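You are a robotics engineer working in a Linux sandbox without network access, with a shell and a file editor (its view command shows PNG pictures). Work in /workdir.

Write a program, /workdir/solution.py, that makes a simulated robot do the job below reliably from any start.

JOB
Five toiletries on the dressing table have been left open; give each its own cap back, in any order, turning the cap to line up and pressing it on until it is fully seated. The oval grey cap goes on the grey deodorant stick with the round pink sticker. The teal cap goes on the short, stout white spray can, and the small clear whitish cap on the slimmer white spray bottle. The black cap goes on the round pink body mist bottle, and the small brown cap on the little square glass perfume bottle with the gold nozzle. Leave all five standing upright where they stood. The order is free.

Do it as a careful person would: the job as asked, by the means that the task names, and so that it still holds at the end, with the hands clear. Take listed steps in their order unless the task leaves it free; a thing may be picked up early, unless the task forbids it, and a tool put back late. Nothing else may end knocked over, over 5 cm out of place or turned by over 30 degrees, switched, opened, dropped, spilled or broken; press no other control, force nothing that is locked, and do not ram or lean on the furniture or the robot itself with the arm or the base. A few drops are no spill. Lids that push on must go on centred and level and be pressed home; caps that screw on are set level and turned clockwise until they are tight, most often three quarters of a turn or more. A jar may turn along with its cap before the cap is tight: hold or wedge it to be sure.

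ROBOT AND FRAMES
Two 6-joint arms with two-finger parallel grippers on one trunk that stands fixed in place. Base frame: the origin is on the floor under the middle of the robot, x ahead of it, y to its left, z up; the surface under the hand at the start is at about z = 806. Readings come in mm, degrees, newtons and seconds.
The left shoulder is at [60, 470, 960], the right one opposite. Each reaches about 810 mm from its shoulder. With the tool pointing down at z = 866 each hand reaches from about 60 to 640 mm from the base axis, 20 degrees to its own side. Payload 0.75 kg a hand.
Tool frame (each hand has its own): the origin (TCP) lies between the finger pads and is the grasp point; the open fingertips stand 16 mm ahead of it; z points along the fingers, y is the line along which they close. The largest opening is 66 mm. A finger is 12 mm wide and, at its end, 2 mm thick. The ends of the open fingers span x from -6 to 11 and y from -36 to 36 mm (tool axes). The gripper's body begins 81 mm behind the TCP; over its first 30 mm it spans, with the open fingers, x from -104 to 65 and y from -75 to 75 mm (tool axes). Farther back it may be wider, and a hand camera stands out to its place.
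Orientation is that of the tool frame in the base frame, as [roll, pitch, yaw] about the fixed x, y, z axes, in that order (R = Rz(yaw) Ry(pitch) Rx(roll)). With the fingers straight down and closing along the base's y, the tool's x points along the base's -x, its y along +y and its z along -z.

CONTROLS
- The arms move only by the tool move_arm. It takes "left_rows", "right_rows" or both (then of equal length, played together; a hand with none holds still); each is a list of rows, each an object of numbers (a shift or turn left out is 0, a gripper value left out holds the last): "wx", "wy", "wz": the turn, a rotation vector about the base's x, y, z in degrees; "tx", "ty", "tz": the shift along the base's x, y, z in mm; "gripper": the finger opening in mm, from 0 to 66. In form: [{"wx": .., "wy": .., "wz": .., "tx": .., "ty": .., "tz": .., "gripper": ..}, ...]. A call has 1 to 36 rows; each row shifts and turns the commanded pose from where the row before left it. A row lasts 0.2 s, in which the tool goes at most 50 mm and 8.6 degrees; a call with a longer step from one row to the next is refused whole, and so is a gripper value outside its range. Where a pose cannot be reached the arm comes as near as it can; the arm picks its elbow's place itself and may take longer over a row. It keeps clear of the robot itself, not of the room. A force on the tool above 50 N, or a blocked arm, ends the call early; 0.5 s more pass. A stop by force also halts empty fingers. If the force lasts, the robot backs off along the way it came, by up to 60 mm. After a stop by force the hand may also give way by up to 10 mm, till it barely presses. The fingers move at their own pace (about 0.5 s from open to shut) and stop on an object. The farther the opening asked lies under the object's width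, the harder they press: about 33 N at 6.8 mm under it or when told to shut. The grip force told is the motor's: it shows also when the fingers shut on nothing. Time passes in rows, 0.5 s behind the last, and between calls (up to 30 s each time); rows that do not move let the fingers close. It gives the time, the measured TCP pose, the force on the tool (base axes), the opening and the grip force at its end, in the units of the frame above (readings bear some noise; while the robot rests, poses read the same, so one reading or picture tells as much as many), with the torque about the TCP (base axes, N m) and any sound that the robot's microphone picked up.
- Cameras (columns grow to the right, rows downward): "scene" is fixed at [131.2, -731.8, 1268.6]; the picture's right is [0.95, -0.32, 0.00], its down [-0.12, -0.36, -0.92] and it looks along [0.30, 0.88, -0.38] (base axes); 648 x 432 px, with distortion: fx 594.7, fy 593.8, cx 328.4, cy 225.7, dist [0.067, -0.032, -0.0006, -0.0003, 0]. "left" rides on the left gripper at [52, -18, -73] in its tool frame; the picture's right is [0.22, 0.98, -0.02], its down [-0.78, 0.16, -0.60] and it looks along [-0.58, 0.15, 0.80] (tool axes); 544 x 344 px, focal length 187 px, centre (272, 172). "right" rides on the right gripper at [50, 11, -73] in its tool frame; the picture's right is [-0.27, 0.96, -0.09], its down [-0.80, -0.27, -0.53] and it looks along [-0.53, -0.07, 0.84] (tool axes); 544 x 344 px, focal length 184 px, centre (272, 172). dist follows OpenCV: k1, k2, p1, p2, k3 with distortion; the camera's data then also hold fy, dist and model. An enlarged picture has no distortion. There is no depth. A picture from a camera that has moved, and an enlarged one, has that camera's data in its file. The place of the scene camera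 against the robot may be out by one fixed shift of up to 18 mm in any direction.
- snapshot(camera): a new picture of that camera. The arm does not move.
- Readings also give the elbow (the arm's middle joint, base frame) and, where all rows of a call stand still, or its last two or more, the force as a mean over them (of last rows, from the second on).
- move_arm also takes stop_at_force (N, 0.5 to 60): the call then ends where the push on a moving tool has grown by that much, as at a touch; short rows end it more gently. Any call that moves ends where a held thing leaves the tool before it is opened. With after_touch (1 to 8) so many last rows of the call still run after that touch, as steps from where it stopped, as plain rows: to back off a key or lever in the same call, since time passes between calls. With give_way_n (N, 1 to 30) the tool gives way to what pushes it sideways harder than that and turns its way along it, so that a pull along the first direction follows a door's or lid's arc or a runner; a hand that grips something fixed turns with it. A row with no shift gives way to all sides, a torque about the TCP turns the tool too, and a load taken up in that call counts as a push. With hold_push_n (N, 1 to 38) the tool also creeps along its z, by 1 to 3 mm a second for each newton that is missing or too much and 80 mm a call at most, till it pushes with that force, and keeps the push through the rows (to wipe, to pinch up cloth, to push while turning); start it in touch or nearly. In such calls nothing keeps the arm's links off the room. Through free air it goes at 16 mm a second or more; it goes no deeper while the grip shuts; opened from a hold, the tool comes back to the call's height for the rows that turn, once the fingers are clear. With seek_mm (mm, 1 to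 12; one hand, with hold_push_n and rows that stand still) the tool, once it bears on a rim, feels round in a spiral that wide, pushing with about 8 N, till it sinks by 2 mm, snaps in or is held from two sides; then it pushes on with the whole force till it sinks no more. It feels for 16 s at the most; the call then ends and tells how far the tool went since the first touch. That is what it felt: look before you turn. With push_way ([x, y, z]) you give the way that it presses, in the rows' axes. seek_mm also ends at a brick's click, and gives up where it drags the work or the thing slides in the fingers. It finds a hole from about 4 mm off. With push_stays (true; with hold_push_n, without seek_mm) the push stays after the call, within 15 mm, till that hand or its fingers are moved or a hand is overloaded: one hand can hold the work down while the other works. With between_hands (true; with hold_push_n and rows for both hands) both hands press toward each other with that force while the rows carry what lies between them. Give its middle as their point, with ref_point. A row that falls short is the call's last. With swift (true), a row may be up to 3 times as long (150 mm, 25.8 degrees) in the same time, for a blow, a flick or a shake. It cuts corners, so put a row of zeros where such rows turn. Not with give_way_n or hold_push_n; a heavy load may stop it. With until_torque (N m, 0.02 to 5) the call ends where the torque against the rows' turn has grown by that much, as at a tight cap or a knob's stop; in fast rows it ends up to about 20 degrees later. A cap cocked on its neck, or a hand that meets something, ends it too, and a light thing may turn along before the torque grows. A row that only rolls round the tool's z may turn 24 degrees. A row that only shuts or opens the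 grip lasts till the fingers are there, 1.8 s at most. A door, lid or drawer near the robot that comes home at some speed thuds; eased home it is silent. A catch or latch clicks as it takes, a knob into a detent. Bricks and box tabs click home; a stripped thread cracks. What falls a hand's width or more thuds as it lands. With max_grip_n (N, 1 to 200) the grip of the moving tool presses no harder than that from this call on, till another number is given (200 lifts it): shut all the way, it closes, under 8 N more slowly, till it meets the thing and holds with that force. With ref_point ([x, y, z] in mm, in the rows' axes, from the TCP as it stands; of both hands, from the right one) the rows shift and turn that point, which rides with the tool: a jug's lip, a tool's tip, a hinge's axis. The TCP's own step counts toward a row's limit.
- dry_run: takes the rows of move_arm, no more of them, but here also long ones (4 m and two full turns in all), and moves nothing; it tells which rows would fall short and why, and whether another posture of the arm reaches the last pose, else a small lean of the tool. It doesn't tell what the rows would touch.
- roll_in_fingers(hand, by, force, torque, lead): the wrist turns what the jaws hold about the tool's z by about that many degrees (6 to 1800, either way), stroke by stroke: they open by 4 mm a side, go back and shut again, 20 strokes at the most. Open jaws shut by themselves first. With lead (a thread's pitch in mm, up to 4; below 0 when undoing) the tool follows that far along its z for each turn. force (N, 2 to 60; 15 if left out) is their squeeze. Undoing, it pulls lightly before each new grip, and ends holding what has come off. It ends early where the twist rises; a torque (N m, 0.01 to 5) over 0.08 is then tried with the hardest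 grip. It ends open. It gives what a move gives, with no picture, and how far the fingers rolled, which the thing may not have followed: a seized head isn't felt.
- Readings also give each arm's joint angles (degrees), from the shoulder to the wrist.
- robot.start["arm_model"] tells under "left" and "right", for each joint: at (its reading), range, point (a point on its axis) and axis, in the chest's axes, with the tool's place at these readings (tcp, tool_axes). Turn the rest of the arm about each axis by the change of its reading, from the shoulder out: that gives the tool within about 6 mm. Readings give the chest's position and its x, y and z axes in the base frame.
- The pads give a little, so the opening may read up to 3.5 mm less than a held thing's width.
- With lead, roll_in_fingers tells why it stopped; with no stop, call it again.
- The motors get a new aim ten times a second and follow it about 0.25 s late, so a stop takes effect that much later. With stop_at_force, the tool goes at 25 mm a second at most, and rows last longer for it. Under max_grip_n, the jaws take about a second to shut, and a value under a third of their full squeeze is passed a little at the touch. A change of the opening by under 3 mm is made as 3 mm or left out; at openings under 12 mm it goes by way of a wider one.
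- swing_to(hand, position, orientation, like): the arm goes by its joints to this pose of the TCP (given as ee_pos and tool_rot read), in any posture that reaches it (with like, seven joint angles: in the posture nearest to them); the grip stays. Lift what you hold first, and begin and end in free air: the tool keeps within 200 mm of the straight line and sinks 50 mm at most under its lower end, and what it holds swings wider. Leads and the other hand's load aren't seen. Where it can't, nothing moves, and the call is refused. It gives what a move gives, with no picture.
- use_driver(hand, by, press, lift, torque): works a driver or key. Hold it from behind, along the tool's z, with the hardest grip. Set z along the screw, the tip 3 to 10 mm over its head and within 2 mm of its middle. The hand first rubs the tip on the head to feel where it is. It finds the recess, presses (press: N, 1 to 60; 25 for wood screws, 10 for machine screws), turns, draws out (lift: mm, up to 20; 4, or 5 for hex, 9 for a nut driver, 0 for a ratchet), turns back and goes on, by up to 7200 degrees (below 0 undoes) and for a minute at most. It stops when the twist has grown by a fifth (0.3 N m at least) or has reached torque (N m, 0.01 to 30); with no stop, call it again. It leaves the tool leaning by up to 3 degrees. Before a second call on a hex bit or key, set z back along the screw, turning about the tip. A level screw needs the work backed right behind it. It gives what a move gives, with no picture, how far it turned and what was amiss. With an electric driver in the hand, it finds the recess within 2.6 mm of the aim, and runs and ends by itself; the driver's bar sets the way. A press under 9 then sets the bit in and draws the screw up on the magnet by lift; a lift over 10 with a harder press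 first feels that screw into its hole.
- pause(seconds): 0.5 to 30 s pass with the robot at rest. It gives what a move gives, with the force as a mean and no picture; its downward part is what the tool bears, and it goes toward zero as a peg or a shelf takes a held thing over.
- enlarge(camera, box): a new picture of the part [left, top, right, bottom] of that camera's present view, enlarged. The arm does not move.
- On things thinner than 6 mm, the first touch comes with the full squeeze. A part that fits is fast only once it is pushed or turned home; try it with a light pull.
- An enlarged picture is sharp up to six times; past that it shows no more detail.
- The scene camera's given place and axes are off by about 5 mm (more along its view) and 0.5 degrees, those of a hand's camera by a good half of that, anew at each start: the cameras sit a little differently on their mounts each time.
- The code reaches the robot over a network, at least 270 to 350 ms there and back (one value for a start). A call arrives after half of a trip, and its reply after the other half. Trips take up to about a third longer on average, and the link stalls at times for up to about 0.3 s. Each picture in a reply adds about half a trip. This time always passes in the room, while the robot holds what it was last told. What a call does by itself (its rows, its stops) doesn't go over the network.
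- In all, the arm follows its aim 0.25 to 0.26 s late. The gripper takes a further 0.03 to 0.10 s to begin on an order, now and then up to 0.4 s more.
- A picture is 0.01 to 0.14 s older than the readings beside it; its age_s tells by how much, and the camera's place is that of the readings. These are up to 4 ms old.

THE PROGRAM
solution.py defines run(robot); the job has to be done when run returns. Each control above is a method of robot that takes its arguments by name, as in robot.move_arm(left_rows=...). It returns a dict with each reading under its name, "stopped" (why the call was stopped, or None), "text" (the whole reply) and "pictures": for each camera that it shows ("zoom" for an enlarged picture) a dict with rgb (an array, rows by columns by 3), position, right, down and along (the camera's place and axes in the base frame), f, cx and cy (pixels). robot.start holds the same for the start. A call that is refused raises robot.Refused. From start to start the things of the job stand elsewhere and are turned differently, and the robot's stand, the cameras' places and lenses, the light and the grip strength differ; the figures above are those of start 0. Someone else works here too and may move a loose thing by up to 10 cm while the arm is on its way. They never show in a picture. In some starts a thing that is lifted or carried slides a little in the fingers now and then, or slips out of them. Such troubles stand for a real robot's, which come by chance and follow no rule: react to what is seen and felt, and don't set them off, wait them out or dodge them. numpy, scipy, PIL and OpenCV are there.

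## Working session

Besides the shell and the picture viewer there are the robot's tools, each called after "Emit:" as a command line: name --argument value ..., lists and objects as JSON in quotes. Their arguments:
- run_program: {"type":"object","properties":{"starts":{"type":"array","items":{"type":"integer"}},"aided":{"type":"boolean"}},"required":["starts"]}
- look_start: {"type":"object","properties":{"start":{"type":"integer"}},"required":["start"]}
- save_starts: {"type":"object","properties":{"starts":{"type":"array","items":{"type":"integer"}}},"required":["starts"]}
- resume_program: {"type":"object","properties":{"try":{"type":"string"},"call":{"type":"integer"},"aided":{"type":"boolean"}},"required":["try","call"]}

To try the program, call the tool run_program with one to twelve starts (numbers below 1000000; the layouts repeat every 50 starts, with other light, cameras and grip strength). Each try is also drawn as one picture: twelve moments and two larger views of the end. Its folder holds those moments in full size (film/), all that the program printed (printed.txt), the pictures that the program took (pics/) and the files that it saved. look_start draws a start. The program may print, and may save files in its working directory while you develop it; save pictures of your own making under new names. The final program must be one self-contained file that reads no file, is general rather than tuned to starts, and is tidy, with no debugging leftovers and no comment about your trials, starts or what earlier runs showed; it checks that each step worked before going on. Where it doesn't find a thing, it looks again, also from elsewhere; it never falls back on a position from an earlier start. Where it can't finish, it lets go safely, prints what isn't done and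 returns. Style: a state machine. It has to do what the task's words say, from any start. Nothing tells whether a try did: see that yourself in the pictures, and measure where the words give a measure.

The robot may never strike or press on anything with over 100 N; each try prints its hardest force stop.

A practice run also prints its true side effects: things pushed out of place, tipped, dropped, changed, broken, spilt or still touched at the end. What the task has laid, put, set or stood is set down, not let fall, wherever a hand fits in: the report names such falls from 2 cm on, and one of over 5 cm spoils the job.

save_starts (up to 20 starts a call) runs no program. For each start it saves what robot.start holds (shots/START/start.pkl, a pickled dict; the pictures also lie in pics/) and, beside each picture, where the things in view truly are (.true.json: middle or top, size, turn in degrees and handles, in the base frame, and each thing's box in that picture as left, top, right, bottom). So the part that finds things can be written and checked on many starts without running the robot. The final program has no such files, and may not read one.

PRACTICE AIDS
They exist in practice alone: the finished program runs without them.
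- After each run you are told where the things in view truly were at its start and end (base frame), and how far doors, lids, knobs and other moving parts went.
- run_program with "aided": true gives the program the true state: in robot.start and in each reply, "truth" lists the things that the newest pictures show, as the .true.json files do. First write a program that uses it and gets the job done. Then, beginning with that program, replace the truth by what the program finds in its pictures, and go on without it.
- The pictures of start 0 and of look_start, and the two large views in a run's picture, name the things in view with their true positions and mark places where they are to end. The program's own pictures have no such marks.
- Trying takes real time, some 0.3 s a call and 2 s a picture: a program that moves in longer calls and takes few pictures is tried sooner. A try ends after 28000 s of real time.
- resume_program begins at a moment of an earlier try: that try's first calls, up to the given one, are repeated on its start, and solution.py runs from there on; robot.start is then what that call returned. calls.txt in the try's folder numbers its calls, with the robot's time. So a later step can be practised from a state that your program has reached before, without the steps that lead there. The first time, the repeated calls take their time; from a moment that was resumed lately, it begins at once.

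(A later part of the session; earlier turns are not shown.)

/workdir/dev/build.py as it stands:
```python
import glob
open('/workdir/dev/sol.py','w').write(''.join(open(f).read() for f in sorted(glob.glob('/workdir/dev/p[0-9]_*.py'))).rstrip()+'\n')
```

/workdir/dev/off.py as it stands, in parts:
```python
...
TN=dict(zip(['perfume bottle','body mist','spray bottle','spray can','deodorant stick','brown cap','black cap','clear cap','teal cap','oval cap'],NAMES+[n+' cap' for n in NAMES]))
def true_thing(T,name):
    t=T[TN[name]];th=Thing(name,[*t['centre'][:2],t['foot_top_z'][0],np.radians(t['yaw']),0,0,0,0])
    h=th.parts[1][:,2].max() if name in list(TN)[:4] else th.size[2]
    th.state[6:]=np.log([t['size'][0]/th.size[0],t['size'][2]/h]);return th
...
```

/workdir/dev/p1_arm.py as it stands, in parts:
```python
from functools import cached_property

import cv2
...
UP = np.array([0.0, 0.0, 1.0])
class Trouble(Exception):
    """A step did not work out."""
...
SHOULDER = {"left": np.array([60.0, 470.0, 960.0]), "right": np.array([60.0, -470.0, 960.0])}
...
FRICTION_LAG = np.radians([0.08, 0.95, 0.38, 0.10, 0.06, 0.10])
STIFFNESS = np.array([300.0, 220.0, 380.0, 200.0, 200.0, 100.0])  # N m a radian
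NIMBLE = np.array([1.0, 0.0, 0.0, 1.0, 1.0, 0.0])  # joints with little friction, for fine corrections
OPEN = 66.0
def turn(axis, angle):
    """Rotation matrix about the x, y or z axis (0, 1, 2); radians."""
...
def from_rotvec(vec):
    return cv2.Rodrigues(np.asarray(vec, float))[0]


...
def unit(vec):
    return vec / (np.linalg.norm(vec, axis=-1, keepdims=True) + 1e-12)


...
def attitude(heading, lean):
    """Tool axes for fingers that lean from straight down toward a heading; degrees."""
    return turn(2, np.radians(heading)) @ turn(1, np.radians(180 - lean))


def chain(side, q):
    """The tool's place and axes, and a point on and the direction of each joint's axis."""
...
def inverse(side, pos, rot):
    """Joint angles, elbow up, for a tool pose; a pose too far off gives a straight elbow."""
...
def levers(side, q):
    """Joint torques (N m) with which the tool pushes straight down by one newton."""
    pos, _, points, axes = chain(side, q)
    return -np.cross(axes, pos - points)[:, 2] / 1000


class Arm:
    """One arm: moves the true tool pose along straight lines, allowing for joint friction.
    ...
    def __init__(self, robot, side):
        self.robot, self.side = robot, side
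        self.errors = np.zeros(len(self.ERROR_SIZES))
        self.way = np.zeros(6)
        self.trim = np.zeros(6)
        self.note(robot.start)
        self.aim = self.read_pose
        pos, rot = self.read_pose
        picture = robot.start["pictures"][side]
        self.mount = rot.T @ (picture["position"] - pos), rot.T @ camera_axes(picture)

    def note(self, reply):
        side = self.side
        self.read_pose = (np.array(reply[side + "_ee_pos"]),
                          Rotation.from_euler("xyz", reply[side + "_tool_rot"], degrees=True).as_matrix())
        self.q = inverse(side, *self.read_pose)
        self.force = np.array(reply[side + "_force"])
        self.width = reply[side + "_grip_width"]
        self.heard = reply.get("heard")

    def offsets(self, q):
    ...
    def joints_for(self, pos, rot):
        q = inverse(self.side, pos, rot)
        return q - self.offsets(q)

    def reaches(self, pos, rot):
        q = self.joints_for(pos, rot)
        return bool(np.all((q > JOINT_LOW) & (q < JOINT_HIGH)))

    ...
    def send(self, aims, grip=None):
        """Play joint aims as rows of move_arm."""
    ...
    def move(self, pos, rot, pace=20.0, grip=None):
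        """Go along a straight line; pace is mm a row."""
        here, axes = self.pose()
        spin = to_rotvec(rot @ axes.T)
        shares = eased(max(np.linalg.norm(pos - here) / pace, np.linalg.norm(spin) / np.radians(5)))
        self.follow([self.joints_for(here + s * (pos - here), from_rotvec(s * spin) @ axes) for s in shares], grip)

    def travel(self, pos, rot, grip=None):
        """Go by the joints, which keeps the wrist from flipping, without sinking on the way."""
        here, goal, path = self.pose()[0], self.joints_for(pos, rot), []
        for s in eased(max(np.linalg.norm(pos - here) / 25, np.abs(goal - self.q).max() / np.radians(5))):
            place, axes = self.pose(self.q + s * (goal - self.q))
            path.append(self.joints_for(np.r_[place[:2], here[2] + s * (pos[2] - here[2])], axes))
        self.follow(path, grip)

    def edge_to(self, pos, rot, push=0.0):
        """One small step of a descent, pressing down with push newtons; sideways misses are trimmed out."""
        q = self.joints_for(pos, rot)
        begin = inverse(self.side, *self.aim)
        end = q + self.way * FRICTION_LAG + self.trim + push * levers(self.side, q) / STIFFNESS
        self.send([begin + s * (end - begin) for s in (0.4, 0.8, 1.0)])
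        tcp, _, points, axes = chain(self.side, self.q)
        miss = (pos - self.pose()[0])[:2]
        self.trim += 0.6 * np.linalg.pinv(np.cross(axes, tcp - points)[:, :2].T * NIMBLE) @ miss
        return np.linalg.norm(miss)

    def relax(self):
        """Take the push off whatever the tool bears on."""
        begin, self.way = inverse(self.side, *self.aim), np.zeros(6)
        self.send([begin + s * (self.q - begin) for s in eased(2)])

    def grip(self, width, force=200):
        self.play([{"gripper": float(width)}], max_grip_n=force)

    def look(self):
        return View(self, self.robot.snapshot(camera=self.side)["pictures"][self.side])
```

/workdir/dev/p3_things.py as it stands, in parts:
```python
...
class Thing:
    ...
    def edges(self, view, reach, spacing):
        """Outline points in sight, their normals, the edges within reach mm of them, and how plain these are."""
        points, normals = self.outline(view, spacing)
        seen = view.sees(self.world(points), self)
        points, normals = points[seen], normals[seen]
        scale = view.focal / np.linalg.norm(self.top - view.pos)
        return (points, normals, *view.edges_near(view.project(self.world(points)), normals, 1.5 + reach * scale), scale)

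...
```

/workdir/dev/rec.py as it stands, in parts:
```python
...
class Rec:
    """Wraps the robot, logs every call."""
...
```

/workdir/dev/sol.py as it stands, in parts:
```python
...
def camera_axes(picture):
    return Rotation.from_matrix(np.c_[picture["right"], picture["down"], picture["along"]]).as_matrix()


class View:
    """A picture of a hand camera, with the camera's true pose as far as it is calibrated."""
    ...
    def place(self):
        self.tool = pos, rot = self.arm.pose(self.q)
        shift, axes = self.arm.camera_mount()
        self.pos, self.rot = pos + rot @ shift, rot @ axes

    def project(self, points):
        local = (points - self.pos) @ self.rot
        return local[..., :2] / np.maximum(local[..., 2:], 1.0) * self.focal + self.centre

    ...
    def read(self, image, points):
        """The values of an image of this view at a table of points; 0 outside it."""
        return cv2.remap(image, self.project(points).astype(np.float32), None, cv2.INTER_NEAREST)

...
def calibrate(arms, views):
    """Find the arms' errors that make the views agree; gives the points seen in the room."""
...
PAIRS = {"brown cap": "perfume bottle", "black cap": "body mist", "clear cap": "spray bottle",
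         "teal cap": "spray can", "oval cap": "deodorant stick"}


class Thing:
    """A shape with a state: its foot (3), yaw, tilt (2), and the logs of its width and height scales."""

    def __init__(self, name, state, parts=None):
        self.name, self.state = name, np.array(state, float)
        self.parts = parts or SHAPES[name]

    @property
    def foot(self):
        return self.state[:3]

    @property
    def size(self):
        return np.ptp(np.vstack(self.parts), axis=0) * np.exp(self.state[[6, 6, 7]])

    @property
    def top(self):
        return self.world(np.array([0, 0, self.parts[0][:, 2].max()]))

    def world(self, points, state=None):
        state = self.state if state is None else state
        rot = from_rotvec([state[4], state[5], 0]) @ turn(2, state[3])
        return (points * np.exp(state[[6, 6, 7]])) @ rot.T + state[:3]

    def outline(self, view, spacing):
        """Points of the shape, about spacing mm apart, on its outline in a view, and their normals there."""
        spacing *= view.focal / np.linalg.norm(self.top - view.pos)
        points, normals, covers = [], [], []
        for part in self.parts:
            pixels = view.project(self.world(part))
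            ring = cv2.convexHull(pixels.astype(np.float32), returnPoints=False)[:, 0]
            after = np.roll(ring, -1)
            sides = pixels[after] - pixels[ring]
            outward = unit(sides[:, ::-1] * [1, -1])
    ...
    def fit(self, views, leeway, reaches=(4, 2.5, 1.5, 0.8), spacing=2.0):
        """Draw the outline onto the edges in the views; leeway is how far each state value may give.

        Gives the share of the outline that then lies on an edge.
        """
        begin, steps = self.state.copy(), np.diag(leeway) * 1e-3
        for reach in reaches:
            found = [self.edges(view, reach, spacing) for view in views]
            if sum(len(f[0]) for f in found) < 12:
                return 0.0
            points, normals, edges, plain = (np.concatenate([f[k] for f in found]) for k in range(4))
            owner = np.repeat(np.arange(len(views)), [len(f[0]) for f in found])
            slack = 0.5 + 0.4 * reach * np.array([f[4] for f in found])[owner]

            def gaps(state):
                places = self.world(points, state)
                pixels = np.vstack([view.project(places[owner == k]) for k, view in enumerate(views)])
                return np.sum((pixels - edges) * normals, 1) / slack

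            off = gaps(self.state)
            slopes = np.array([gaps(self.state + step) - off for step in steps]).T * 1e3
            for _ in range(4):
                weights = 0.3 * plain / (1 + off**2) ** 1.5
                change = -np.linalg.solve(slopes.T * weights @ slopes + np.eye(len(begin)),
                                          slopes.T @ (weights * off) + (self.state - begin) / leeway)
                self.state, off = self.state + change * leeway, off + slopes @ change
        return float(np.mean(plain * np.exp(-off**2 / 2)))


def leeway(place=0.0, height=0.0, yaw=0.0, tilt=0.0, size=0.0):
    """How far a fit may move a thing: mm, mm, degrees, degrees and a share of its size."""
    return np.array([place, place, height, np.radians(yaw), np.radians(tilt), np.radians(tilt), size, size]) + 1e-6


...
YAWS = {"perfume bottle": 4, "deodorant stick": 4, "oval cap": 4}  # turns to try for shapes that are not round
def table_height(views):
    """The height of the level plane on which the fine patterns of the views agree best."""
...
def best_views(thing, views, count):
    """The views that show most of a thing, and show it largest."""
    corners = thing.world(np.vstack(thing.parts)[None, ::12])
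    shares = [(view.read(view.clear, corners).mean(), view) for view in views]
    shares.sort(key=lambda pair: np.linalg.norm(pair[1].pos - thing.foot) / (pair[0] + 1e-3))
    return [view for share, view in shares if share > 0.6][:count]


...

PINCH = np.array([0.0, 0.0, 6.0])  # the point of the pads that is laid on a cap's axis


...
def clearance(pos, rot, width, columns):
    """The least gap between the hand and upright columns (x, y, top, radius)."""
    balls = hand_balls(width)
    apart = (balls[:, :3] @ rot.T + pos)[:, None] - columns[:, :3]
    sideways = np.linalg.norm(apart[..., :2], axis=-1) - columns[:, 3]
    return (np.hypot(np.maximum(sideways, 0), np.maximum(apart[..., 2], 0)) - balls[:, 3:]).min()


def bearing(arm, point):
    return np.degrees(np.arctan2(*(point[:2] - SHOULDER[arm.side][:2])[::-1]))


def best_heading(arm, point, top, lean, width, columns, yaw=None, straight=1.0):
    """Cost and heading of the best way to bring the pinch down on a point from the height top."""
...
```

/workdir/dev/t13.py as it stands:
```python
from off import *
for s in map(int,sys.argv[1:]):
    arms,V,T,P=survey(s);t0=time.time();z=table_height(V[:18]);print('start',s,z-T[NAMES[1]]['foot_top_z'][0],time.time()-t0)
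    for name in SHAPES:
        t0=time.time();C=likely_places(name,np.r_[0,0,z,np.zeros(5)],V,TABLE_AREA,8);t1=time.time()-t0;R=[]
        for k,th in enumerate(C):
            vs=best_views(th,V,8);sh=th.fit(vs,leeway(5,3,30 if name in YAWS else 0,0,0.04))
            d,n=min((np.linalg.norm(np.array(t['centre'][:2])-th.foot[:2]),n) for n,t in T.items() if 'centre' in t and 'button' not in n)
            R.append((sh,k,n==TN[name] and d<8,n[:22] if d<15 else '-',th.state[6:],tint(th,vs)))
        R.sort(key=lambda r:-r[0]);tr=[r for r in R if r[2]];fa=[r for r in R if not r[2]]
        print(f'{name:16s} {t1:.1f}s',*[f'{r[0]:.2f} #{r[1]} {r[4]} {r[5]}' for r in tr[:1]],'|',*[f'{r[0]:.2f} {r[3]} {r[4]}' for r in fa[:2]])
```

```bash
cd /workdir/dev; sed -i 's/view.sees(self.world(points), self)/view.sees(self.world(points))/' p3_things.py; python3 build.py; python3 t13.py 20 9 > o1.txt & python3 t13.py 25 11 > o2.txt; wait; cat o1.txt o2.txt
```

```text
start 20 -1.7281260156055396 3.9800026416778564
perfume bottle   4.1s | 0.39 mascara cap [-0.03 -0.02] 0.35 - [-0.    0.04]
body mist        1.0s 0.67 #0 [ 0.01 -0.01] [-0.38  0.57 -0.19] | 0.63 dry shampoo can [-0.05 -0.09] 0.37 roll-on cap [ 0.2  -0.04]
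spray bottle     0.9s | 0.50 dry shampoo can [ 0.24 -0.06] 0.37 pink body mist [0.25 0.03]
spray can        1.0s 0.67 #0 [ 0. -0.] [ 0.46  0.02 -0.05] | 0.57 pink body mist [0.07 0.08] 0.30 - [-0.04 -0.01]
deodorant stick  4.2s 0.70 #1 [ 0.06 -0.  ] [ 0.13  0.04 -0.02] | 0.36 - [ 0.02 -0.02] 0.33 green mousse can [-0.1   0.02]
brown cap        0.5s 0.76 #0 [0.07 0.03] [-0.65  0.35  0.28] | 0.49 mascara cap [ 0.03 -0.  ] 0.44 small face mist cap [0.02 0.03]
black cap        0.6s 0.71 #2 [ 0.01 -0.01] [-1.15  0.03 -0.04] | 0.68 dry shampoo can cap [0.02 0.05] 0.58 dry shampoo can [0.05 0.01]
clear cap        0.8s 0.42 #1 [0.01 0.03] [ 0.3   0.02 -0.04] | 0.61 square perfume bottle  [0.01 0.01] 0.40 mascara cap [-0.   -0.01]
teal cap         0.6s 0.70 #3 [-0.01  0.02] [-0.13 -0.82 -0.05] | 0.71 pink body mist cap [-0.02 -0.03] 0.58 dry shampoo can [ 0.01 -0.01]
oval cap         2.1s 0.51 #0 [-0.02  0.  ] [ 0.39  0.04 -0.03] | 0.35 - [-0.02 -0.04] 0.32 roll-on cap [-0.07  0.04]
start 9 4.144848886073419 4.109615087509155
perfume bottle   3.9s | 0.38 - [ 0.06 -0.02] 0.33 dry shampoo can [0.   0.07]
body mist        1.0s 0.40 #2 [-0.11 -0.01] [-0.32  0.41 -0.19] | 0.43 roll-on cap [ 0.02 -0.01] 0.34 - [ 0.09 -0.  ]
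spray bottle     0.9s 0.45 #5 [-0.04  0.02] [ 0.23  0.   -0.02] | 0.48 pink body mist [ 0.16 -0.04] 0.40 dry shampoo can [ 0.16 -0.  ]
spray can        1.0s | 0.52 pink body mist [-0.06 -0.02] 0.43 roll-on cap [0.08 0.01]
deodorant stick  4.1s | 0.33 green mousse can [-0.02 -0.03] 0.30 - [-0.07  0.  ]
brown cap        0.5s | 0.86 small face mist cap [-0.01 -0.04] 0.33 pink body mist [-0.11 -0.01]
black cap        0.5s 0.73 #1 [-0.08 -0.08] [-1.33  0.03 -0.04] | 0.71 dry shampoo can cap [-0.06 -0.03] 0.49 pink body mist [-0.04  0.01]
clear cap        0.9s 0.68 #0 [-0.06 -0.06] [ 0.55  0.02 -0.04] | 0.31 pink body mist [-0.14 -0.01] 0.30 - [ 0.05 -0.  ]
teal cap         0.6s 0.71 #0 [-0.09 -0.06] [-0.28 -0.79 -0.01] | 0.50 pink body mist [-0.07  0.01] 0.49 roll-on cap [0.1 0. ]
oval cap         2.0s | 0.35 pink body mist [ 0.05 -0.01] 0.34 deodorant stick cap [-0.01 -0.03]
start 25 0.07389706610774738 4.002400875091553
perfume bottle   4.4s 0.46 #0 [ 0.01 -0.  ] [-0.19  0.17  0.01] | 0.41 dry shampoo can [-0.01 -0.  ] 0.31 - [-0.04 -0.01]
body mist        1.1s 0.61 #0 [0.02 0.06] [-0.36  0.56 -0.23] | 0.51 dry shampoo can [-0.01  0.02] 0.47 small face mist [-0.19  0.03]
spray bottle     1.0s 0.51 #2 [0.09 0.07] [ 0.09 -0.01 -0.03] | 0.34 deodorant stick [0.06 0.01] 0.32 dry shampoo can [ 0.1  -0.06]
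spray can        1.0s 0.57 #0 [ 0.04 -0.  ] [ 0.25  0.01 -0.08] | 0.39 pink body mist [ 0.03 -0.04] 0.34 - [-0.05 -0.02]
deodorant stick  4.1s 0.54 #2 [0.08 0.02] [ 0.09  0.06 -0.03] | 0.45 green mousse can cap [0.06 0.06] 0.35 roll-on cap [-0.04  0.08]
brown cap        0.5s 0.80 #0 [-0.    0.01] [-0.74  0.34  0.17] | 0.71 small face mist cap [0.13 0.05] 0.59 - [-0.06  0.01]
black cap        0.6s 0.69 #1 [0.03 0.07] [-1.22  0.05 -0.05] | 0.84 dry shampoo can cap [0.05 0.04] 0.53 dry shampoo can [0.07 0.02]
clear cap        0.8s 0.61 #1 [0.1  0.01] [ 0.26  0.02 -0.06] | 0.67 square perfume bottle  [-0.04 -0.01] 0.50 - [-0.08  0.  ]
teal cap         0.6s 0.84 #0 [0.02 0.01] [-0.19 -0.93  0.04] | 0.69 pink body mist cap [0.   0.04] 0.53 dry shampoo can [0.04 0.01]
oval cap         2.1s 0.81 #0 [0.06 0.01] [ 0.33  0.06 -0.03] | 0.35 pink body mist [0.09 0.  ] 0.27 - [ 0.03 -0.04]
start 11 4.095991175580139 4.068631887435913
perfume bottle   4.0s 0.43 #5 [0.03 0.04] [-0.17  0.17  0.07] | 0.39 dry shampoo can [0.05 0.02] 0.30 - [0.06 0.  ]
body mist        1.0s 0.60 #1 [-0.05  0.07] [-0.31  0.47 -0.26] | 0.56 dry shampoo can [-0.01 -0.04] 0.55 small face mist [-0.25  0.03]
spray bottle     0.9s 0.57 #1 [0.04 0.01] [ 0.27  0.01 -0.02] | 0.37 dry shampoo can [ 0.18 -0.  ] 0.34 - [0.06 0.04]
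spray can        0.9s 0.57 #0 [ 0.05 -0.03] [ 0.37  0.02 -0.05] | 0.42 small face mist [-0.19  0.04] 0.40 pink body mist [-0. -0.]
deodorant stick  3.9s 0.51 #0 [-0.05  0.07] [ 0.3   0.02 -0.01] | 0.38 green mousse can [0.08 0.07] 0.32 small face mist [ 0.01 -0.01]
brown cap        0.5s 0.87 #0 [0.05 0.05] [-0.77  0.35  0.23] | 0.60 small face mist cap [0.07 0.05] 0.38 - [ 0.01 -0.01]
black cap        0.5s 0.72 #0 [-0.01  0.06] [-1.27  0.06 -0.03] | 0.60 dry shampoo can cap [0.09 0.06] 0.59 dry shampoo can [0.08 0.04]
clear cap        0.8s 0.48 #1 [0.02 0.05] [ 0.36  0.02 -0.04] | 0.67 square perfume bottle  [-0.    0.04] 0.45 small face mist [0.24 0.  ]
teal cap         0.5s 0.60 #0 [0.05 0.02] [-0.24 -0.99  0.08] | 0.73 pink body mist cap [-0.05  0.02] 0.58 dry shampoo can [0.04 0.01]
oval cap         2.0s 0.80 #0 [0.07 0.06] [ 0.29  0.04 -0.02] | 0.44 deodorant stick [-0.04  0.  ] 0.35 small face mist [-0.02 -0.  ]
```

```bash
cd /workdir/dev; python3 - <<'E'
s=open('p1_arm.py').read()
s=s.replace('from functools import cached_property\n','from collections import Counter\nfrom functools import cached_property\n')
s=s.replace('''        self.note(robot.start)
''','''        self.sounds = ""
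        self.note(robot.start)
''').replace('''rot.T @ camera_axes(picture)

''','''rot.T @ camera_axes(picture)
        self.finder = View(self, picture)

''').replace('''        self.heard = reply.get("heard")
''','''        self.sounds += str(reply.get("heard") or "")
''')
a=s.index('    def edge_to(');b=s.index('    def relax(')
s=s[:a]+'''    def edge_to(self, pos, rot, push=0.0):
        """One small step of a descent, pressing down with push newtons; sideways misses are trimmed out."""
        q = self.joints_for(pos, rot)
        if push:
            self.way[1:3] = 1
        begin = inverse(self.side, *self.aim)
        end = q + self.way * FRICTION_LAG + self.trim + push * levers(self.side, q) / STIFFNESS
        self.send([begin + s * (end - begin) for s in (0.4, 0.8, 1.0)])
        tcp, _, points, axes = chain(self.side, self.q)
        miss = (pos - self.pose()[0])[:2]
        self.trim += 0.6 * np.linalg.pinv(np.cross(axes, tcp - points)[:, :2].T * NIMBLE) @ miss

    def lower(self, pos, rot, step=2.0):
        """Go down to a place in small steps; tells whether it got there without meeting something."""
        aim = self.pose()[0][2]
        heights = [aim]
        while heights[-1] > pos[2] + step / 2:
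            aim -= step
            self.edge_to(np.r_[pos[:2], aim], rot)
            heights.append(self.pose()[0][2])
            if len(heights) > 3 and heights[-3] - heights[-1] < 0.6 * step:
                return False
        return True

'''+s[b:]
a=s.index('    def look(')
s=s[:a]+'''    def look(self):
        return View(self, self.robot.snapshot(camera=self.side)["pictures"][self.side])

    def zoom(self, *things):
        """An enlarged picture of things."""
        self.finder.q = self.q
        self.finder.place()
        full = np.array(self.finder.rgb.shape[1::-1])
        pixels = np.clip(self.finder.project(np.vstack([thing.corners for thing in things])), 0, full)
        size = full * np.clip(np.max((np.ptp(pixels, axis=0) + 24) / full), 1 / 6, 1)
        corner = np.clip((pixels.min(0) + pixels.max(0) - size) / 2, 0, full - size)
        box = np.r_[corner, corner + size].round().astype(int).tolist()
        return View(self, self.robot.enlarge(camera=self.side, box=box)["pictures"]["zoom"])


'''
open('p1_arm.py','w').write(s)
s=open('p3_things.py').read()
s=s.replace('''    def world(self, points, state=None):
        state = self.state if state is None else state
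        rot = from_rotvec([state[4], state[5], 0]) @ turn(2, state[3])
        return (points * np.exp(state[[6, 6, 7]])) @ rot.T + state[:3]
''','''    @property
    def rot(self):
        return from_rotvec([self.state[4], self.state[5], 0]) @ turn(2, self.state[3])

    @property
    def corners(self):
        return self.world(np.vstack(self.parts))

    def world(self, points):
        return (points * np.exp(self.state[[6, 6, 7]])) @ self.rot.T + self.foot

    def changed(self, by=0.0):
        return Thing(self.name, self.state + by, self.parts)

    def put(self, foot, rot):
        tilt = unit(np.cross(UP, rot[:, 2])) * np.arccos(np.clip(rot[2, 2], -1, 1))
        level = from_rotvec(-tilt) @ rot
        self.state[:6] = *foot, np.arctan2(level[1, 0], level[0, 0]), *tilt[:2]
''').replace('''            def gaps(state):
                places = self.world(points, state)''','''            def gaps(thing):
                places = thing.world(points)''').replace('''gaps(self.state)
''','''gaps(self)
''').replace('gaps(self.state + step)','gaps(self.changed(step))')
s=s.replace('''"oval cap": "deodorant stick"}
''','''"oval cap": "deodorant stick"}
SEATS = {"perfume bottle": 66.2, "body mist": 88.3, "spray bottle": 83.6, "spray can": 79.0, "deodorant stick": 73.0}
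''')
open('p3_things.py','w').write(s)
s=open('p4_find.py').read()
s=s.replace('thing.world(np.vstack(thing.parts)[None, ::12])','thing.corners[None, ::12]')
open('p4_find.py','w').write(s)
s=open('p5_plan.py').read()
s=s.replace('''PINCH = np.array([0.0, 0.0, 6.0])  # the point of the pads that is laid on a cap's axis
''','''PINCH = np.array([2.5, 0.0, 6.0])  # the point of the pads that is laid on a cap's axis
TIP = np.array([7.5, 0.0, 15.5])  # the point of the shut fingertips that presses
''')
open('p5_plan.py','w').write(s)
E
cat > p6_job.py <<'E'
# ------------------------------------------------------------------- the job

# Poses to look from, for the left hand (the right one's are mirrored): x, y, heading, lean.
HIGH_POSES = [(400, 270, 0, 0), (390, 200, -45, 0), (370, 130, -10, -10), (340, 60, -20, 25),
              (300, 130, 10, 10), (330, 190, 45, 5), (290, 220, 0, 25), (310, 290, -50, 20)]
LOW_POSES = [(270, 310, -55, 10), (310, 250, -80, 0), (400, 300, -75, 0), (400, 140, -55, 0), (350, 190, -30, -10),
             (310, 20, -30, 0), (400, 80, 20, -5), (400, 260, 45, -10), (310, 310, 0, 0)]
PARK = {"left": (280, 420), "right": (270, -320)}
PARK_HEIGHT, LOOK_HEIGHT, CARRY_HEIGHT = 240, 200, 180  # of the tool over the table
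PLAIN = 0.4  # the share of its outline that a thing must show to count as seen


class Job:
    """A state machine: each state is a method that returns the next one."""

    def __init__(self, robot):
        self.arms = [Arm(robot, "left"), Arm(robot, "right")]
        self.arm = self.arms[0]
        self.table = self.room = self.cap = self.bottle = self.held = None
        self.views, self.things, self.done, self.tries = [], {}, set(), Counter()

    # Looking and moving about.

    def look_from(self, arm, height, x, y, heading, lean):
        sign = np.sign(SHOULDER[arm.side][1])
        pos, rot = np.array([x, sign * y, height]), attitude(sign * heading, lean)
        for _ in range(40):
            if arm.reaches(pos, rot) and arm.joints_for(pos, rot)[2] > np.radians(40):
                arm.travel(pos, rot)
                return [arm.look()]
            pos[:2] += 5 * unit(SHOULDER[arm.side][:2] - pos[:2])
        return []

    def park(self, arm):
        pos = np.r_[PARK[arm.side], self.table + PARK_HEIGHT]
        if np.linalg.norm(arm.pose()[0] - pos) > 30:
            arm.travel(pos, attitude(bearing(arm, pos), 0), OPEN)

    def rise(self):
        pos, rot = self.arm.pose()
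        if pos[2] < self.table + CARRY_HEIGHT - 10:
            self.arm.move(np.r_[pos[:2], self.table + CARRY_HEIGHT], rot)

    def columns(self, *but):
        """What stands in the way, as upright columns; of a tall thing the bare top may have gone unseen."""
        tops = np.where(self.room[:, 2] > self.table + 120, np.maximum(self.room[:, 2], self.table + 265),
                        self.room[:, 2] + 25)
        known = [[*thing.top, thing.size[0] / 2] for thing in self.things.values() if thing not in but]
        return np.vstack([np.c_[self.room[:, :2], tops, np.full(len(tops), 5)], *known])

    def spot(self, thing, views):
        """Take a close picture of a thing, make sure that it is still there, and fit it to that and the views."""
        view = self.arm.zoom(thing, self.carried()) if self.held else self.arm.zoom(thing)
        if self.held:
            self.check_hold(view)
        yaw = 8 * (thing.name in YAWS)
        shown = thing.changed()
        if shown.fit([view], leeway(4, 2, yaw, 0, 0.02), (6, 4, 2.5, 1.5, 0.8)) < PLAIN:
            raise Trouble(f"the {thing.name} is not where it was")
        views.append(view)
        thing.state[:4] = shown.state[:4]
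        thing.fit(views, leeway(4, 4, yaw, 0, thing.doubt), spacing=1.0)

    def look_round(self, thing, back, lean):
        """Measure a thing from three sides."""
        views = []
        for sway, far in ((-40, 1), (0, 1.7), (40, 1)):
            heading = bearing(self.arm, thing.foot) / 2 + sway
            pos = np.r_[thing.foot[:2], self.table + CARRY_HEIGHT] - back * far * turn(2, np.radians(heading))[:, 0]
            pos, rot = np.maximum(pos, [260, -330, 0]), attitude(heading, lean * far)
            for _ in range(20):
                if self.arm.reaches(pos, rot) and clearance(pos, rot, OPEN, self.columns()) > 25:
                    self.arm.travel(pos, rot, OPEN)
                    self.spot(thing, views)
                    break
                pos[:2] += 5 * unit(SHOULDER[self.arm.side][:2] - pos[:2])

    def carried(self):
        """The cap, put where the hand now holds it."""
        pos, rot = self.arm.pose()
        self.cap.put(pos + rot @ self.held[0], rot @ self.held[1])
        return self.cap

    def note_hold(self):
        pos, rot = self.arm.pose()
        self.held = rot.T @ (self.cap.foot - pos), rot.T @ self.cap.rot

    def check_hold(self, view):
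        """See how the cap sits in the fingers; it may have slid."""
        yaw = self.cap.name in YAWS
        kept, slid = self.cap.changed(), self.cap.changed()
        as_kept = kept.fit([view], leeway(0.15, 0.15, 0.5 * yaw, 0.2), (2.5, 1.5, 0.8, 0.5), 1.0)
        as_slid = slid.fit([view], leeway(4, 4, 5 * yaw, 8), (8, 6, 4, 2.5, 1.5, 0.8, 0.5), 1.0)
        if max(as_kept, as_slid) < PLAIN or self.arm.width < self.cap.size[1] / 2:
            raise Trouble(f"the {self.cap.name} is not held properly")
        self.cap.state = (slid if as_slid > as_kept + 0.1 else kept).state
        self.note_hold()
        view.cover = ConvexHull(self.cap.changed([0, 0, -0.5, 0, 0, 0, 0.05, 0.03]).corners).equations

    def over_seat(self, height):
        """The tool pose that holds the cap level, lined up, and with its rim that far over its seat."""
        cap = self.carried()
        rot = from_rotvec([-cap.state[4], -cap.state[5], 0]) @ self.arm.pose()[1]
        if cap.name in YAWS:
            rot = turn(2, (self.bottle.state[3] - cap.state[3] + np.pi / 2) % np.pi - np.pi / 2) @ rot
        else:
            rot = turn(2, np.radians(self.headings[1]) - np.arctan2(-rot[0, 1], rot[1, 1])) @ rot
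        return self.seat + height * UP - rot @ self.held[0], rot

    @property
    def seat(self):
        return self.bottle.world(SEATS[self.bottle.name] * UP)

    @property
    def gape(self):
        return self.cap.size[1] + 18

    def snapped(self):
        return self.arm.sounds.rfind("snap") > self.arm.sounds.rfind("pop")

    # The states.

    def survey(self):
        """Look round from high up to calibrate the arms and find the table top."""
        height = min(arm.pose()[0][2] for arm in self.arms)
        for poses in ([(320, 290, 0, 10)], HIGH_POSES):
            for arm in self.arms:
                for pose in poses:
                    self.views += self.look_from(arm, height, *pose)
        calibrate(self.arms, self.views)
        self.table = table_height(self.views)
        return self.scan

    def scan(self):
        """Look over the whole table and find the bottles and caps."""
        views = []
        for arm in self.arms:
            for pose in LOW_POSES:
                views += self.look_from(arm, self.table + LOOK_HEIGHT, *pose)
        if self.room is None:
            views += self.views
            self.room = calibrate(self.arms, views)
        self.things = find_things(views, self.table)
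        self.table = np.median([thing.foot[2] for thing in self.things.values()])
        self.room = obstacles(self.room, self.table, self.things.values())
        return self.choose

    def choose(self):
        """Choose a cap, the arm for it, and how the hand takes it and sets it on."""
        open_caps = [name for name, bottle in PAIRS.items() if name not in self.done and self.tries[name] < 1]
        if not open_caps:
            return self.finish
        name = min(open_caps, key=self.tries.__getitem__)
        self.tries[name] += 1
        cap, bottle = self.cap, self.bottle = self.things[name], self.things[PAIRS[name]]
        top, plans = self.table + CARRY_HEIGHT, []
        yaws = [np.degrees(thing.state[3]) if name in YAWS else None for thing in (cap, bottle)]
        for k, arm in enumerate(self.arms):
            for lean in range(5, 51, 5):
                take = best_heading(arm, pinch_point(cap), top, lean, self.gape, self.columns(cap), yaws[0], 0.3)
                give = best_heading(arm, self.seat + 19 * UP, top, lean, self.gape, self.columns(cap, bottle), yaws[1])
                plans.append((take[0] + give[0] + ((lean - 15) / 25) ** 2, k, lean, (take[1], give[1])))
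        cost, k, self.lean, self.headings = min(plans)
        if cost == np.inf:
            raise Trouble(f"neither arm reaches both the {name} and its bottle")
        self.arm = self.arms[k]
        self.park(self.arms[1 - k])
        return self.measure

    def measure(self):
        """Measure the bottle and its cap, which is made to the same scale."""
        self.bottle.doubt = 0.03
        self.look_round(self.bottle, 110, 20)
        self.cap.state[6:] = self.bottle.state[6:]
        self.cap.doubt, self.bottle.doubt = 0.004, 0.002
        self.look_round(self.cap, 65, 10)
        return self.pick

    def pick(self):
        arm, cap, views = self.arm, self.cap, []
        heading = self.headings[0]
        for height in (CARRY_HEIGHT - 25, 45, 12, 0):
            if cap.name in YAWS:
                heading += (np.degrees(cap.state[3]) - heading + 90) % 180 - 90
            rot = attitude(heading, self.lean)
            pos = pinch_point(cap) + height * UP - rot @ PINCH
            if views:
                arm.move(pos, rot, pace=5 + height / 3)
            else:
                arm.travel(pos, rot, self.gape)
            self.spot(cap, views)
        self.home = arm.pose()
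        self.note_hold()
        arm.grip(0)
        self.held[0][1] *= 0.5
        self.carried().fit([arm.zoom(cap)], leeway(1.0, 0.1, 3 * (cap.name in YAWS)), spacing=1.0)
        self.note_hold()
        self.rise()
        return self.carry

    def carry(self):
        """Bring the cap over its bottle and line it up, by pictures that show both."""
        arm, views = self.arm, []
        rot = attitude(self.headings[1], self.lean)
        arm.travel(np.r_[(self.seat - rot @ self.held[0])[:2], self.table + CARRY_HEIGHT], rot)
        self.spot(self.bottle, views)
        nozzle = self.bottle.top[2] - self.seat[2]
        for gap in (26, 10):
            arm.move(*self.over_seat(nozzle + gap), pace=gap / 2)
            self.spot(self.bottle, views)
        return self.set_on

    def set_on(self):
        """Lower the cap until it rests, and let go."""
        arm = self.arm
        arm.sounds = ""
        pos, rot = self.over_seat(-6)
        arm.lower(pos, rot)
        arm.edge_to(np.r_[pos[:2], arm.pose()[0][2]], rot)
        self.rested = self.carried().foot[2] - self.seat[2]
        arm.grip(self.gape)
        self.held = None
        arm.move(arm.pose()[0] + 50 * UP, rot, pace=8)
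        return self.press

    def press(self):
        """Press on the middle of the cap with the shut fingertips until it snaps home."""
        arm, cap = self.arm, self.cap
        cap.put(self.seat, turn(2, self.bottle.state[3]))
        shown = cap.fit([arm.zoom(cap, self.bottle)], leeway(1, 3, 0, 2), spacing=1.0)
        if not self.snapped():
            rot = attitude(self.headings[1], self.lean)
            pos = self.seat + cap.size[2] * UP - rot @ TIP
            arm.grip(0)
            arm.move(pos + 10 * UP, rot, pace=5)
            if arm.lower(pos - 8 * UP, rot):
                raise Trouble(f"the {cap.name} is not on its bottle")
            for push in range(3, 42, 3):
                if self.snapped() or np.linalg.norm(arm.force) > 45:
                    break
                arm.edge_to(np.r_[pos[:2], arm.pose()[0][2]], rot, push)
            arm.relax()
        self.rise()
        if self.snapped():
            self.done.add(cap.name)
        return self.choose

    def recover(self):
        if self.held:
            self.arm.grip(self.gape)
            self.held = None
        self.rise()
        return self.choose

    def finish(self):
        for arm in self.arms:
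            self.park(arm)
        for name, bottle in PAIRS.items():
            if name not in self.done:
                print(f"Not done: the {name} is not seated on the {bottle}.")


def run(robot):
    job = Job(robot)
    state = job.survey
    while state:
        try:
            state = state()
        except Trouble as trouble:
            print(f"Trouble: {trouble}.")
            state = job.recover
E
cat >> p5_plan.py <<'E'
def pinch_point(cap):
    return cap.foot + 19 * UP


def obstacles(points, table, things):
    """Those of the points seen in the room that belong to other things standing over the table."""
    points = points[(points[:, 2] > table + 15) & (points[:, 2] < table + 400) & (np.abs(points[:, :2]).max(1) < 760)]
    for thing in things:
        points = points[np.linalg.norm(points[:, :2] - thing.foot[:2], axis=1) > thing.size[0] / 2 + 15]
    return points[np.sum(np.linalg.norm(points[:, None] - points, axis=2) < 30, 1) > 2]


E
tail -25 p5_plan.py | head -8
cat > wrap.py <<'E'
"""dev wrapper: logs, traces; optional truth instead of search"""
import sys,time,traceback; sys.path.insert(0,'/workdir/dev')
import numpy as np, sol
from rec import Rec
from sol import *
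from off import TN,true_thing
np.set_printoptions(precision=2,suppress=True,linewidth=200)
def run(robot,cheat=False,stop=None):
    r=Rec(robot);real=sys.stdout;sys.stdout=open('out.txt','w',1);T={};J=[]
    dump=r.dump
    def dump2(name,kw,rep):
        dump(name,kw,rep)
        for t in rep.get('truth',[]):
            o=T.get(t['name']);T[t['name']]=t
            if o and 'centre' in t and 'button' not in t['name'] and not(J and J[0].held and TN[J[0].cap.name]==t['name']) and (np.abs(np.subtract(o['centre'],t['centre'])).max()>2 or abs(o['tilt']-t['tilt'])>3): print(f'   #{r.n} TRUTH {t["name"]} {o["centre"]}->{t["centre"]} tilt {t["tilt"]}')
        if rep.get('heard'): print(f'   #{r.n} HEARD',rep['heard'])
    r.dump=dump2
    for t in robot.start.get('truth',[]): T[t['name']]=t
    if cheat:
        def ft(views,table,*a):
            out={}
            for n in TN:
                th=out[n]=true_thing(T,n);th.state[2]=table;sh=th.fit(best_views(th,views,8),leeway(5,3,10*(n in YAWS),0,0.02))
            return out
        sol.find_things=ft
    fit=Thing.fit
    def fit2(self,views,*a,**k):
        b=self.state.copy();sh=fit(self,views,*a,**k);who=sys._getframe(1).f_code.co_name
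        if views and views[-1].focal>200:
            print(f'   #{r.n} {who} {self.name} n{len(views)} {sh:.2f} d{(self.state-b)[:3]} ang{np.degrees(self.state[3:6])} sc{self.state[6:]*100}')
            r.note(fit=who,name=self.name,state=self.state.copy(),share=sh,n=len(views))
        return sh
    Thing.fit=fit2
    edge=Arm.edge_to
    def edge2(self,pos,rot,*a,**k):
        out=edge(self,pos,rot,*a,**k);print(f'   #{r.n} edge z{self.pose()[0][2]:.1f} e{self.pose()[0]-pos} F{self.force}',*a,k or '');return out
    Arm.edge_to=edge2
    def traced(n):
        f=getattr(Job,n)
        def g(self):
            J[:]=[self]
            print(f'#{r.n} {n.upper()} cpu{time.process_time():.0f}',*([self.cap.name,self.arm.side,self.lean,np.array(self.headings),np.degrees(self.arm.q),self.held[0] if self.held else '',self.arm.width] if hasattr(self,'lean') else []))
            r.note(state=n,errors=[a.errors for a in self.arms],table=self.table,things={k:t.state.copy() for k,t in self.things.items()},held=self.held,cap=self.cap and self.cap.name,room=self.room)
            if n==stop: return None
            if n=='press': print(' RESTED',self.cap.name,round(getattr(self,'rested',0),1),self.arm.sounds)
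            return f(self)
        g.__name__=n;setattr(Job,n,g)
    names=list(vars(Job));[traced(n) for n in names[names.index('survey'):names.index('finish')+1]]
    grip=Arm.grip
    def grip2(self,w,*a):
        if w>0 and J and J[0].held: r.note(rest=1,cap=J[0].carried().state.copy());self.zoom(J[0].cap,J[0].bottle)
        return grip(self,w,*a)
    if cheat: Arm.grip=grip2
    try: sol.run(r)
    except Exception: print(traceback.format_exc());print('CRASH',file=real)
    print('done',len(J[0].done),dict(J[0].tries) if sum(J[0].tries.values())>5 else '',file=real)
E
python3 build.py; cat > ../solution.py <<'E'
import sys; sys.path.insert(0,'/workdir/dev')
import wrap
def run(robot): wrap.run(robot,cheat=True)
E
```

```text
    for sway in sways:
        rot = attitude(outward + sway, lean)
        low = point - rot @ PINCH
        high = np.r_[low[:2], top]
        if arm.reaches(low, rot) and arm.reaches(high, rot):
            q = np.degrees(arm.joints_for(low, rot))
            gap = clearance(low, rot, width, columns)
            cost = (max(0, 30 - gap) / 10) ** 3 + (max(0, 35 - q[4]) / 10) ** 2 + (max(0, 60 - q[2]) / 15) ** 2
```

Emit:
run_program --starts '[4,11]' --aided true

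```text
start 4: the program ran to its end; ended at 22 s after 14 calls; force stops 0; side effects: none; picture: runs/016_start4/film.png
truly, at the start (base frame, mm): deodorant stick middle [364.0, 179.0, 772.0], turned -111.0 degrees; dry shampoo can middle [474.0, 179.0, 767.0], turned 18.0 degrees; small face mist middle [460.0, -55.0, 770.0], turned -70.0 degrees; pink body mist middle [410.0, -130.0, 772.0], turned -143.0 degrees; square perfume bottle middle [472.0, -255.0, 760.0], turned 92.0 degrees; pink body mist spray button middle [410.0, -130.0, 826.0], slid to -0.0 (shut 0.0, open 4.0); small face mist spray button middle [460.0, -55.0, 823.0], slid to -0.0 (shut 0.0, open 4.0); setting spray cap middle [551.0, -243.0, 924.0], turned -133.0 degrees; square perfume bottle cap middle [293.0, -117.0, 740.0], turned -99.0 degrees; square perfume bottle spray button middle [472.0, -255.0, 802.0], slid to -0.0 (shut 0.0, open 4.0); pink body mist cap middle [305.0, -38.0, 742.0], turned -126.0 degrees; setting spray middle [551.0, -243.0, 869.0], turned -133.0 degrees; powder jar lid middle [569.0, -180.0, 846.0], turned -73.0 degrees; roll-on cap middle [534.0, -80.0, 807.0], turned -146.0 degrees; green mousse can cap middle [564.0, 142.0, 927.0], turned -135.0 degrees; deodorant spray button middle [586.0, -62.0, 898.0], slid to -0.0 (shut 0.0, open 3.0)
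truly, at the end (base frame, mm): deodorant stick middle [364.0, 179.0, 772.0], turned -111.0 degrees; dry shampoo can middle [474.0, 179.0, 767.0], turned 18.0 degrees; small face mist middle [460.0, -55.0, 770.0], turned -70.0 degrees; pink body mist middle [410.0, -130.0, 772.0], turned -143.0 degrees; square perfume bottle middle [472.0, -255.0, 760.0], turned 92.0 degrees; setting spray cap middle [551.0, -243.0, 924.0], turned -133.0 degrees; pink body mist spray button middle [410.0, -130.0, 826.0], slid to -0.0 (shut 0.0, open 4.0); mascara cap middle [488.0, -336.0, 795.0], turned -141.0 degrees; square perfume bottle spray button middle [472.0, -255.0, 802.0], slid to -0.0 (shut 0.0, open 4.0); dry shampoo can spray button middle [474.0, 179.0, 817.0], slid to -0.0 (shut 0.0, open 4.0); dry shampoo can cap middle [304.0, 174.0, 743.0], turned -50.0 degrees; small face mist cap middle [308.0, 73.0, 741.0], turned -82.0 degrees; green mousse can cap middle [564.0, 142.0, 927.0], turned -135.0 degrees; setting spray middle [551.0, -243.0, 869.0], turned -133.0 degrees; cotton pad jar lid middle [469.0, -481.0, 878.0], turned -91.0 degrees; curler handle middle [539.0, -308.0, 828.0], turned to -0.0 degrees (shut 0.0, open 15.0)
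truly, parts that move: pink body mist spray button slides from 0 (shut) to 4 (open) mm: -0 at the start, -0 to -0 on the way, -0 at the end; small face mist spray button slides from 0 (shut) to 4 (open) mm: -0 at the start, -0 to -0 on the way, -0 at the end; square perfume bottle spray button slides from 0 (shut) to 4 (open) mm: -0 at the start, -0 to -0 on the way, -0 at the end; deodorant spray button slides from 0 (shut) to 3 (open) mm: -0 at the start, -0 to -0 on the way, -0 at the end; dry shampoo can spray button slides from 0 (shut) to 4 (open) mm: -0 at the start, -0 to -0 on the way, -0 at the end; drop-shaped perfume bottle spray button slides from 0 (shut) to 4 (open) mm: -0 at the start, -0 to -0 on the way, -0 at the end; peach perfume bottle spray button slides from 0 (shut) to 4 (open) mm: -0 at the start, -0 to -0 on the way, -0 at the end; curler handle turns from 0 (shut) to 15 (open) degrees: -0 at the start, -0 to -0 on the way, -0 at the end
CRASH
done 0

start 11: the program ran to its end; ended at 29 s after 18 calls; force stops 0; side effects: none; picture: runs/016_start11/film.png
truly, at the start (base frame, mm): deodorant stick middle [445.0, 316.0, 926.0], turned 62.0 degrees; dry shampoo can middle [567.0, -6.0, 919.0], turned 132.0 degrees; small face mist middle [516.0, -164.0, 923.0], turned 171.0 degrees; pink body mist middle [498.0, -253.0, 925.0], turned 28.0 degrees; square perfume bottle middle [387.0, -264.0, 911.0], turned -109.0 degrees; pink body mist cap middle [339.0, -125.0, 890.0], turned -154.0 degrees; dry shampoo can cap middle [375.0, 94.0, 891.0], turned -131.0 degrees; square perfume bottle spray button middle [387.0, -264.0, 960.0], slid to -0.0 (shut 0.0, open 5.0); small face mist cap middle [347.0, -2.0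, 889.0], turned -54.0 degrees; square perfume bottle cap middle [325.0, -231.0, 888.0], turned -94.0 degrees; deodorant stick cap middle [381.0, 199.0, 891.0], turned -97.0 degrees; small face mist spray button middle [516.0, -164.0, 983.0], slid to -0.0 (shut 0.0, open 5.0); pink body mist spray button middle [498.0, -253.0, 988.0], slid to -0.0 (shut 0.0, open 5.0); dry shampoo can spray button middle [567.0, -6.0, 975.0], slid to -0.0 (shut 0.0, open 5.0); roll-on cap middle [598.0, -195.0, 966.0], turned -151.0 degrees; green mousse can cap middle [644.0, 39.0, 1099.0], turned -76.0 degrees
truly, at the end (base frame, mm): deodorant stick middle [445.0, 316.0, 926.0], turned 62.0 degrees; dry shampoo can middle [567.0, -6.0, 919.0], turned 132.0 degrees; small face mist middle [516.0, -164.0, 923.0], turned 171.0 degrees; pink body mist middle [498.0, -253.0, 925.0], turned 28.0 degrees; square perfume bottle middle [387.0, -264.0, 911.0], turned -109.0 degrees; square perfume bottle spray button middle [387.0, -264.0, 960.0], slid to -0.0 (shut 0.0, open 5.0); pink body mist spray button middle [498.0, -253.0, 988.0], slid to -0.0 (shut 0.0, open 5.0); square perfume bottle cap middle [325.0, -231.0, 888.0], turned -94.0 degrees; deodorant stick cap middle [381.0, 199.0, 891.0], turned -97.0 degrees; small face mist spray button middle [516.0, -164.0, 983.0], slid to -0.0 (shut 0.0, open 5.0); dry shampoo can cap middle [375.0, 94.0, 891.0], turned -131.0 degrees; pink body mist cap middle [339.0, -125.0, 890.0], turned -154.0 degrees; setting spray cap middle [593.0, -383.0, 1125.0], turned -119.0 degrees; setting spray middle [593.0, -383.0, 1050.0], turned -119.0 degrees; powder jar lid middle [620.0, -319.0, 1013.0], turned -97.0 degrees; curler handle middle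 [570.0, -452.0, 993.0], turned to -0.0 degrees (shut 0.0, open 15.0)
truly, parts that move: square perfume bottle spray button slides from 0 (shut) to 5 (open) mm: -0 at the start, -0 to -0 on the way, -0 at the end; small face mist spray button slides from 0 (shut) to 5 (open) mm: -0 at the start, -0 to -0 on the way, -0 at the end; pink body mist spray button slides from 0 (shut) to 5 (open) mm: -0 at the start, -0 to -0 on the way, -0 at the end; dry shampoo can spray button slides from 0 (shut) to 5 (open) mm: -0 at the start, -0 to -0 on the way, -0 at the end; speaker play button slides from 0 (shut) to 2 (open) mm: -0 at the start, -0 to -0 on the way, -0 at the end; speaker power button slides from 0 (shut) to 2 (open) mm: -0 at the start, -0 to -0 on the way, -0 at the end; curler handle turns from 0 (shut) to 15 (open) degrees: -0 at the start, -0 to -0 on the way, -0 at the end
CRASH
done 0
```

```bash
cd /workdir; tail -n 12 runs/016_start4/out.txt; tail -n 3 runs/016_start11/out.txt
```

```text
            ~~~~~~~~^^
  File "/workdir/dev/sol.py", line 234, in look
    return View(self, self.robot.snapshot(camera=self.side)["pictures"][self.side])
                      ~~~~~~~~~~~~~~~~~~~^^^^^^^^^^^^^^^^^^
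  File "/workdir/dev/rec.py", line 19, in call
    r=fn(**kw); s.n+=1; s.dump(name,kw,r)
                        ~~~~~~^^^^^^^^^^^
  File "/workdir/dev/wrap.py", line 15, in dump2
    if o and 'centre' in t and 'button' not in t['name'] and not(J and J[0].held and TN[J[0].cap.name]==t['name']) and (np.abs(np.subtract(o['centre'],t['centre'])).max()>2 or abs(o['tilt']-t['tilt'])>3): print(f'   #{r.n} TRUTH {t["name"]} {o["centre"]}->{t["centre"]} tilt {t["tilt"]}')
                                                                                                                                                                                    ~^^^^^^^^
KeyError: 'tilt'

                                                                                                                                                                                    ~^^^^^^^^
KeyError: 'tilt'
```

```bash
cd /workdir; sed -i "s/if o and 'centre' in t and/if o and 'tilt' in t and 'tilt' in o and/" dev/wrap.py; python3 -m pyflakes dev/sol.py 2>&1 | head -3
```

```text
python3.13: No module named pyflakes
```

Emit:
run_program --starts '[4]' --aided true

```text
start 4: the program ran to its end; ended at 613 s after 352 calls; force stops 0; side effects: none; picture: runs/017_start4/film.png
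truly, at the start (base frame, mm): deodorant stick middle [364.0, 179.0, 772.0], turned -111.0 degrees; dry shampoo can middle [474.0, 179.0, 767.0], turned 18.0 degrees; small face mist middle [460.0, -55.0, 770.0], turned -70.0 degrees; pink body mist middle [410.0, -130.0, 772.0], turned -143.0 degrees; square perfume bottle middle [472.0, -255.0, 760.0], turned 92.0 degrees; pink body mist spray button middle [410.0, -130.0, 826.0], slid to -0.0 (shut 0.0, open 4.0); small face mist spray button middle [460.0, -55.0, 823.0], slid to -0.0 (shut 0.0, open 4.0); setting spray cap middle [551.0, -243.0, 924.0], turned -133.0 degrees; square perfume bottle cap middle [293.0, -117.0, 740.0], turned -99.0 degrees; square perfume bottle spray button middle [472.0, -255.0, 802.0], slid to -0.0 (shut 0.0, open 4.0); pink body mist cap middle [305.0, -38.0, 742.0], turned -126.0 degrees; setting spray middle [551.0, -243.0, 869.0], turned -133.0 degrees; powder jar lid middle [569.0, -180.0, 846.0], turned -73.0 degrees; roll-on cap middle [534.0, -80.0, 807.0], turned -146.0 degrees; green mousse can cap middle [564.0, 142.0, 927.0], turned -135.0 degrees; deodorant spray button middle [586.0, -62.0, 898.0], slid to -0.0 (shut 0.0, open 3.0)
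truly, at the end (base frame, mm): deodorant stick middle [365.0, 178.0, 772.0], turned -112.0 degrees; dry shampoo can middle [473.0, 179.0, 767.0], turned 18.0 degrees; small face mist middle [461.0, -53.0, 770.0], turned -69.0 degrees; pink body mist middle [410.0, -130.0, 772.0], turned -143.0 degrees; square perfume bottle middle [472.0, -255.0, 760.0], turned 92.0 degrees; charging cable plug middle [274.0, -412.0, 730.0], turned 104.0 degrees; mascara cap middle [488.0, -336.0, 795.0], turned -141.0 degrees; no smoking sign middle [349.0, -380.0, 727.0], turned -96.0 degrees; white charging cable middle [311.0, -431.0, 730.0]; cotton pad jar lid middle [469.0, -481.0, 878.0], turned -91.0 degrees; square perfume bottle spray button middle [472.0, -255.0, 802.0], slid to -0.0 (shut 0.0, open 4.0); pink body mist cap middle [410.0, -130.0, 826.0], turned -151.0 degrees; no entry sign middle [368.0, -413.0, 728.0], turned -98.0 degrees; charging cable plug middle [329.0, -458.0, 732.0], turned -104.0 degrees; cotton pad middle [469.0, -481.0, 832.0]; deodorant stick cap middle [365.0, 178.0, 812.0], turned -111.0 degrees
truly, parts that move: pink body mist spray button slides from 0 (shut) to 4 (open) mm: -0 at the start, -0 to -0 on the way, -0 at the end; small face mist spray button slides from 0 (shut) to 4 (open) mm: -0 at the start, -0 to -0 on the way, -0 at the end; square perfume bottle spray button slides from 0 (shut) to 4 (open) mm: -0 at the start, -0 to -0 on the way, -0 at the end; deodorant spray button slides from 0 (shut) to 3 (open) mm: -0 at the start, -0 to -0 on the way, -0 at the end; dry shampoo can spray button slides from 0 (shut) to 4 (open) mm: -0 at the start, -0 to -0 on the way, -0 at the end; drop-shaped perfume bottle spray button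 slides from 0 (shut) to 4 (open) mm: -0 at the start, -0 to -0 on the way, -0 at the end; peach perfume bottle spray button slides from 0 (shut) to 4 (open) mm: -0 at the start, -0 to -0 on the way, -0 at the end; curler handle turns from 0 (shut) to 15 (open) degrees: -0 at the start, -0 to -0 on the way, -0 at the end
done 4
```

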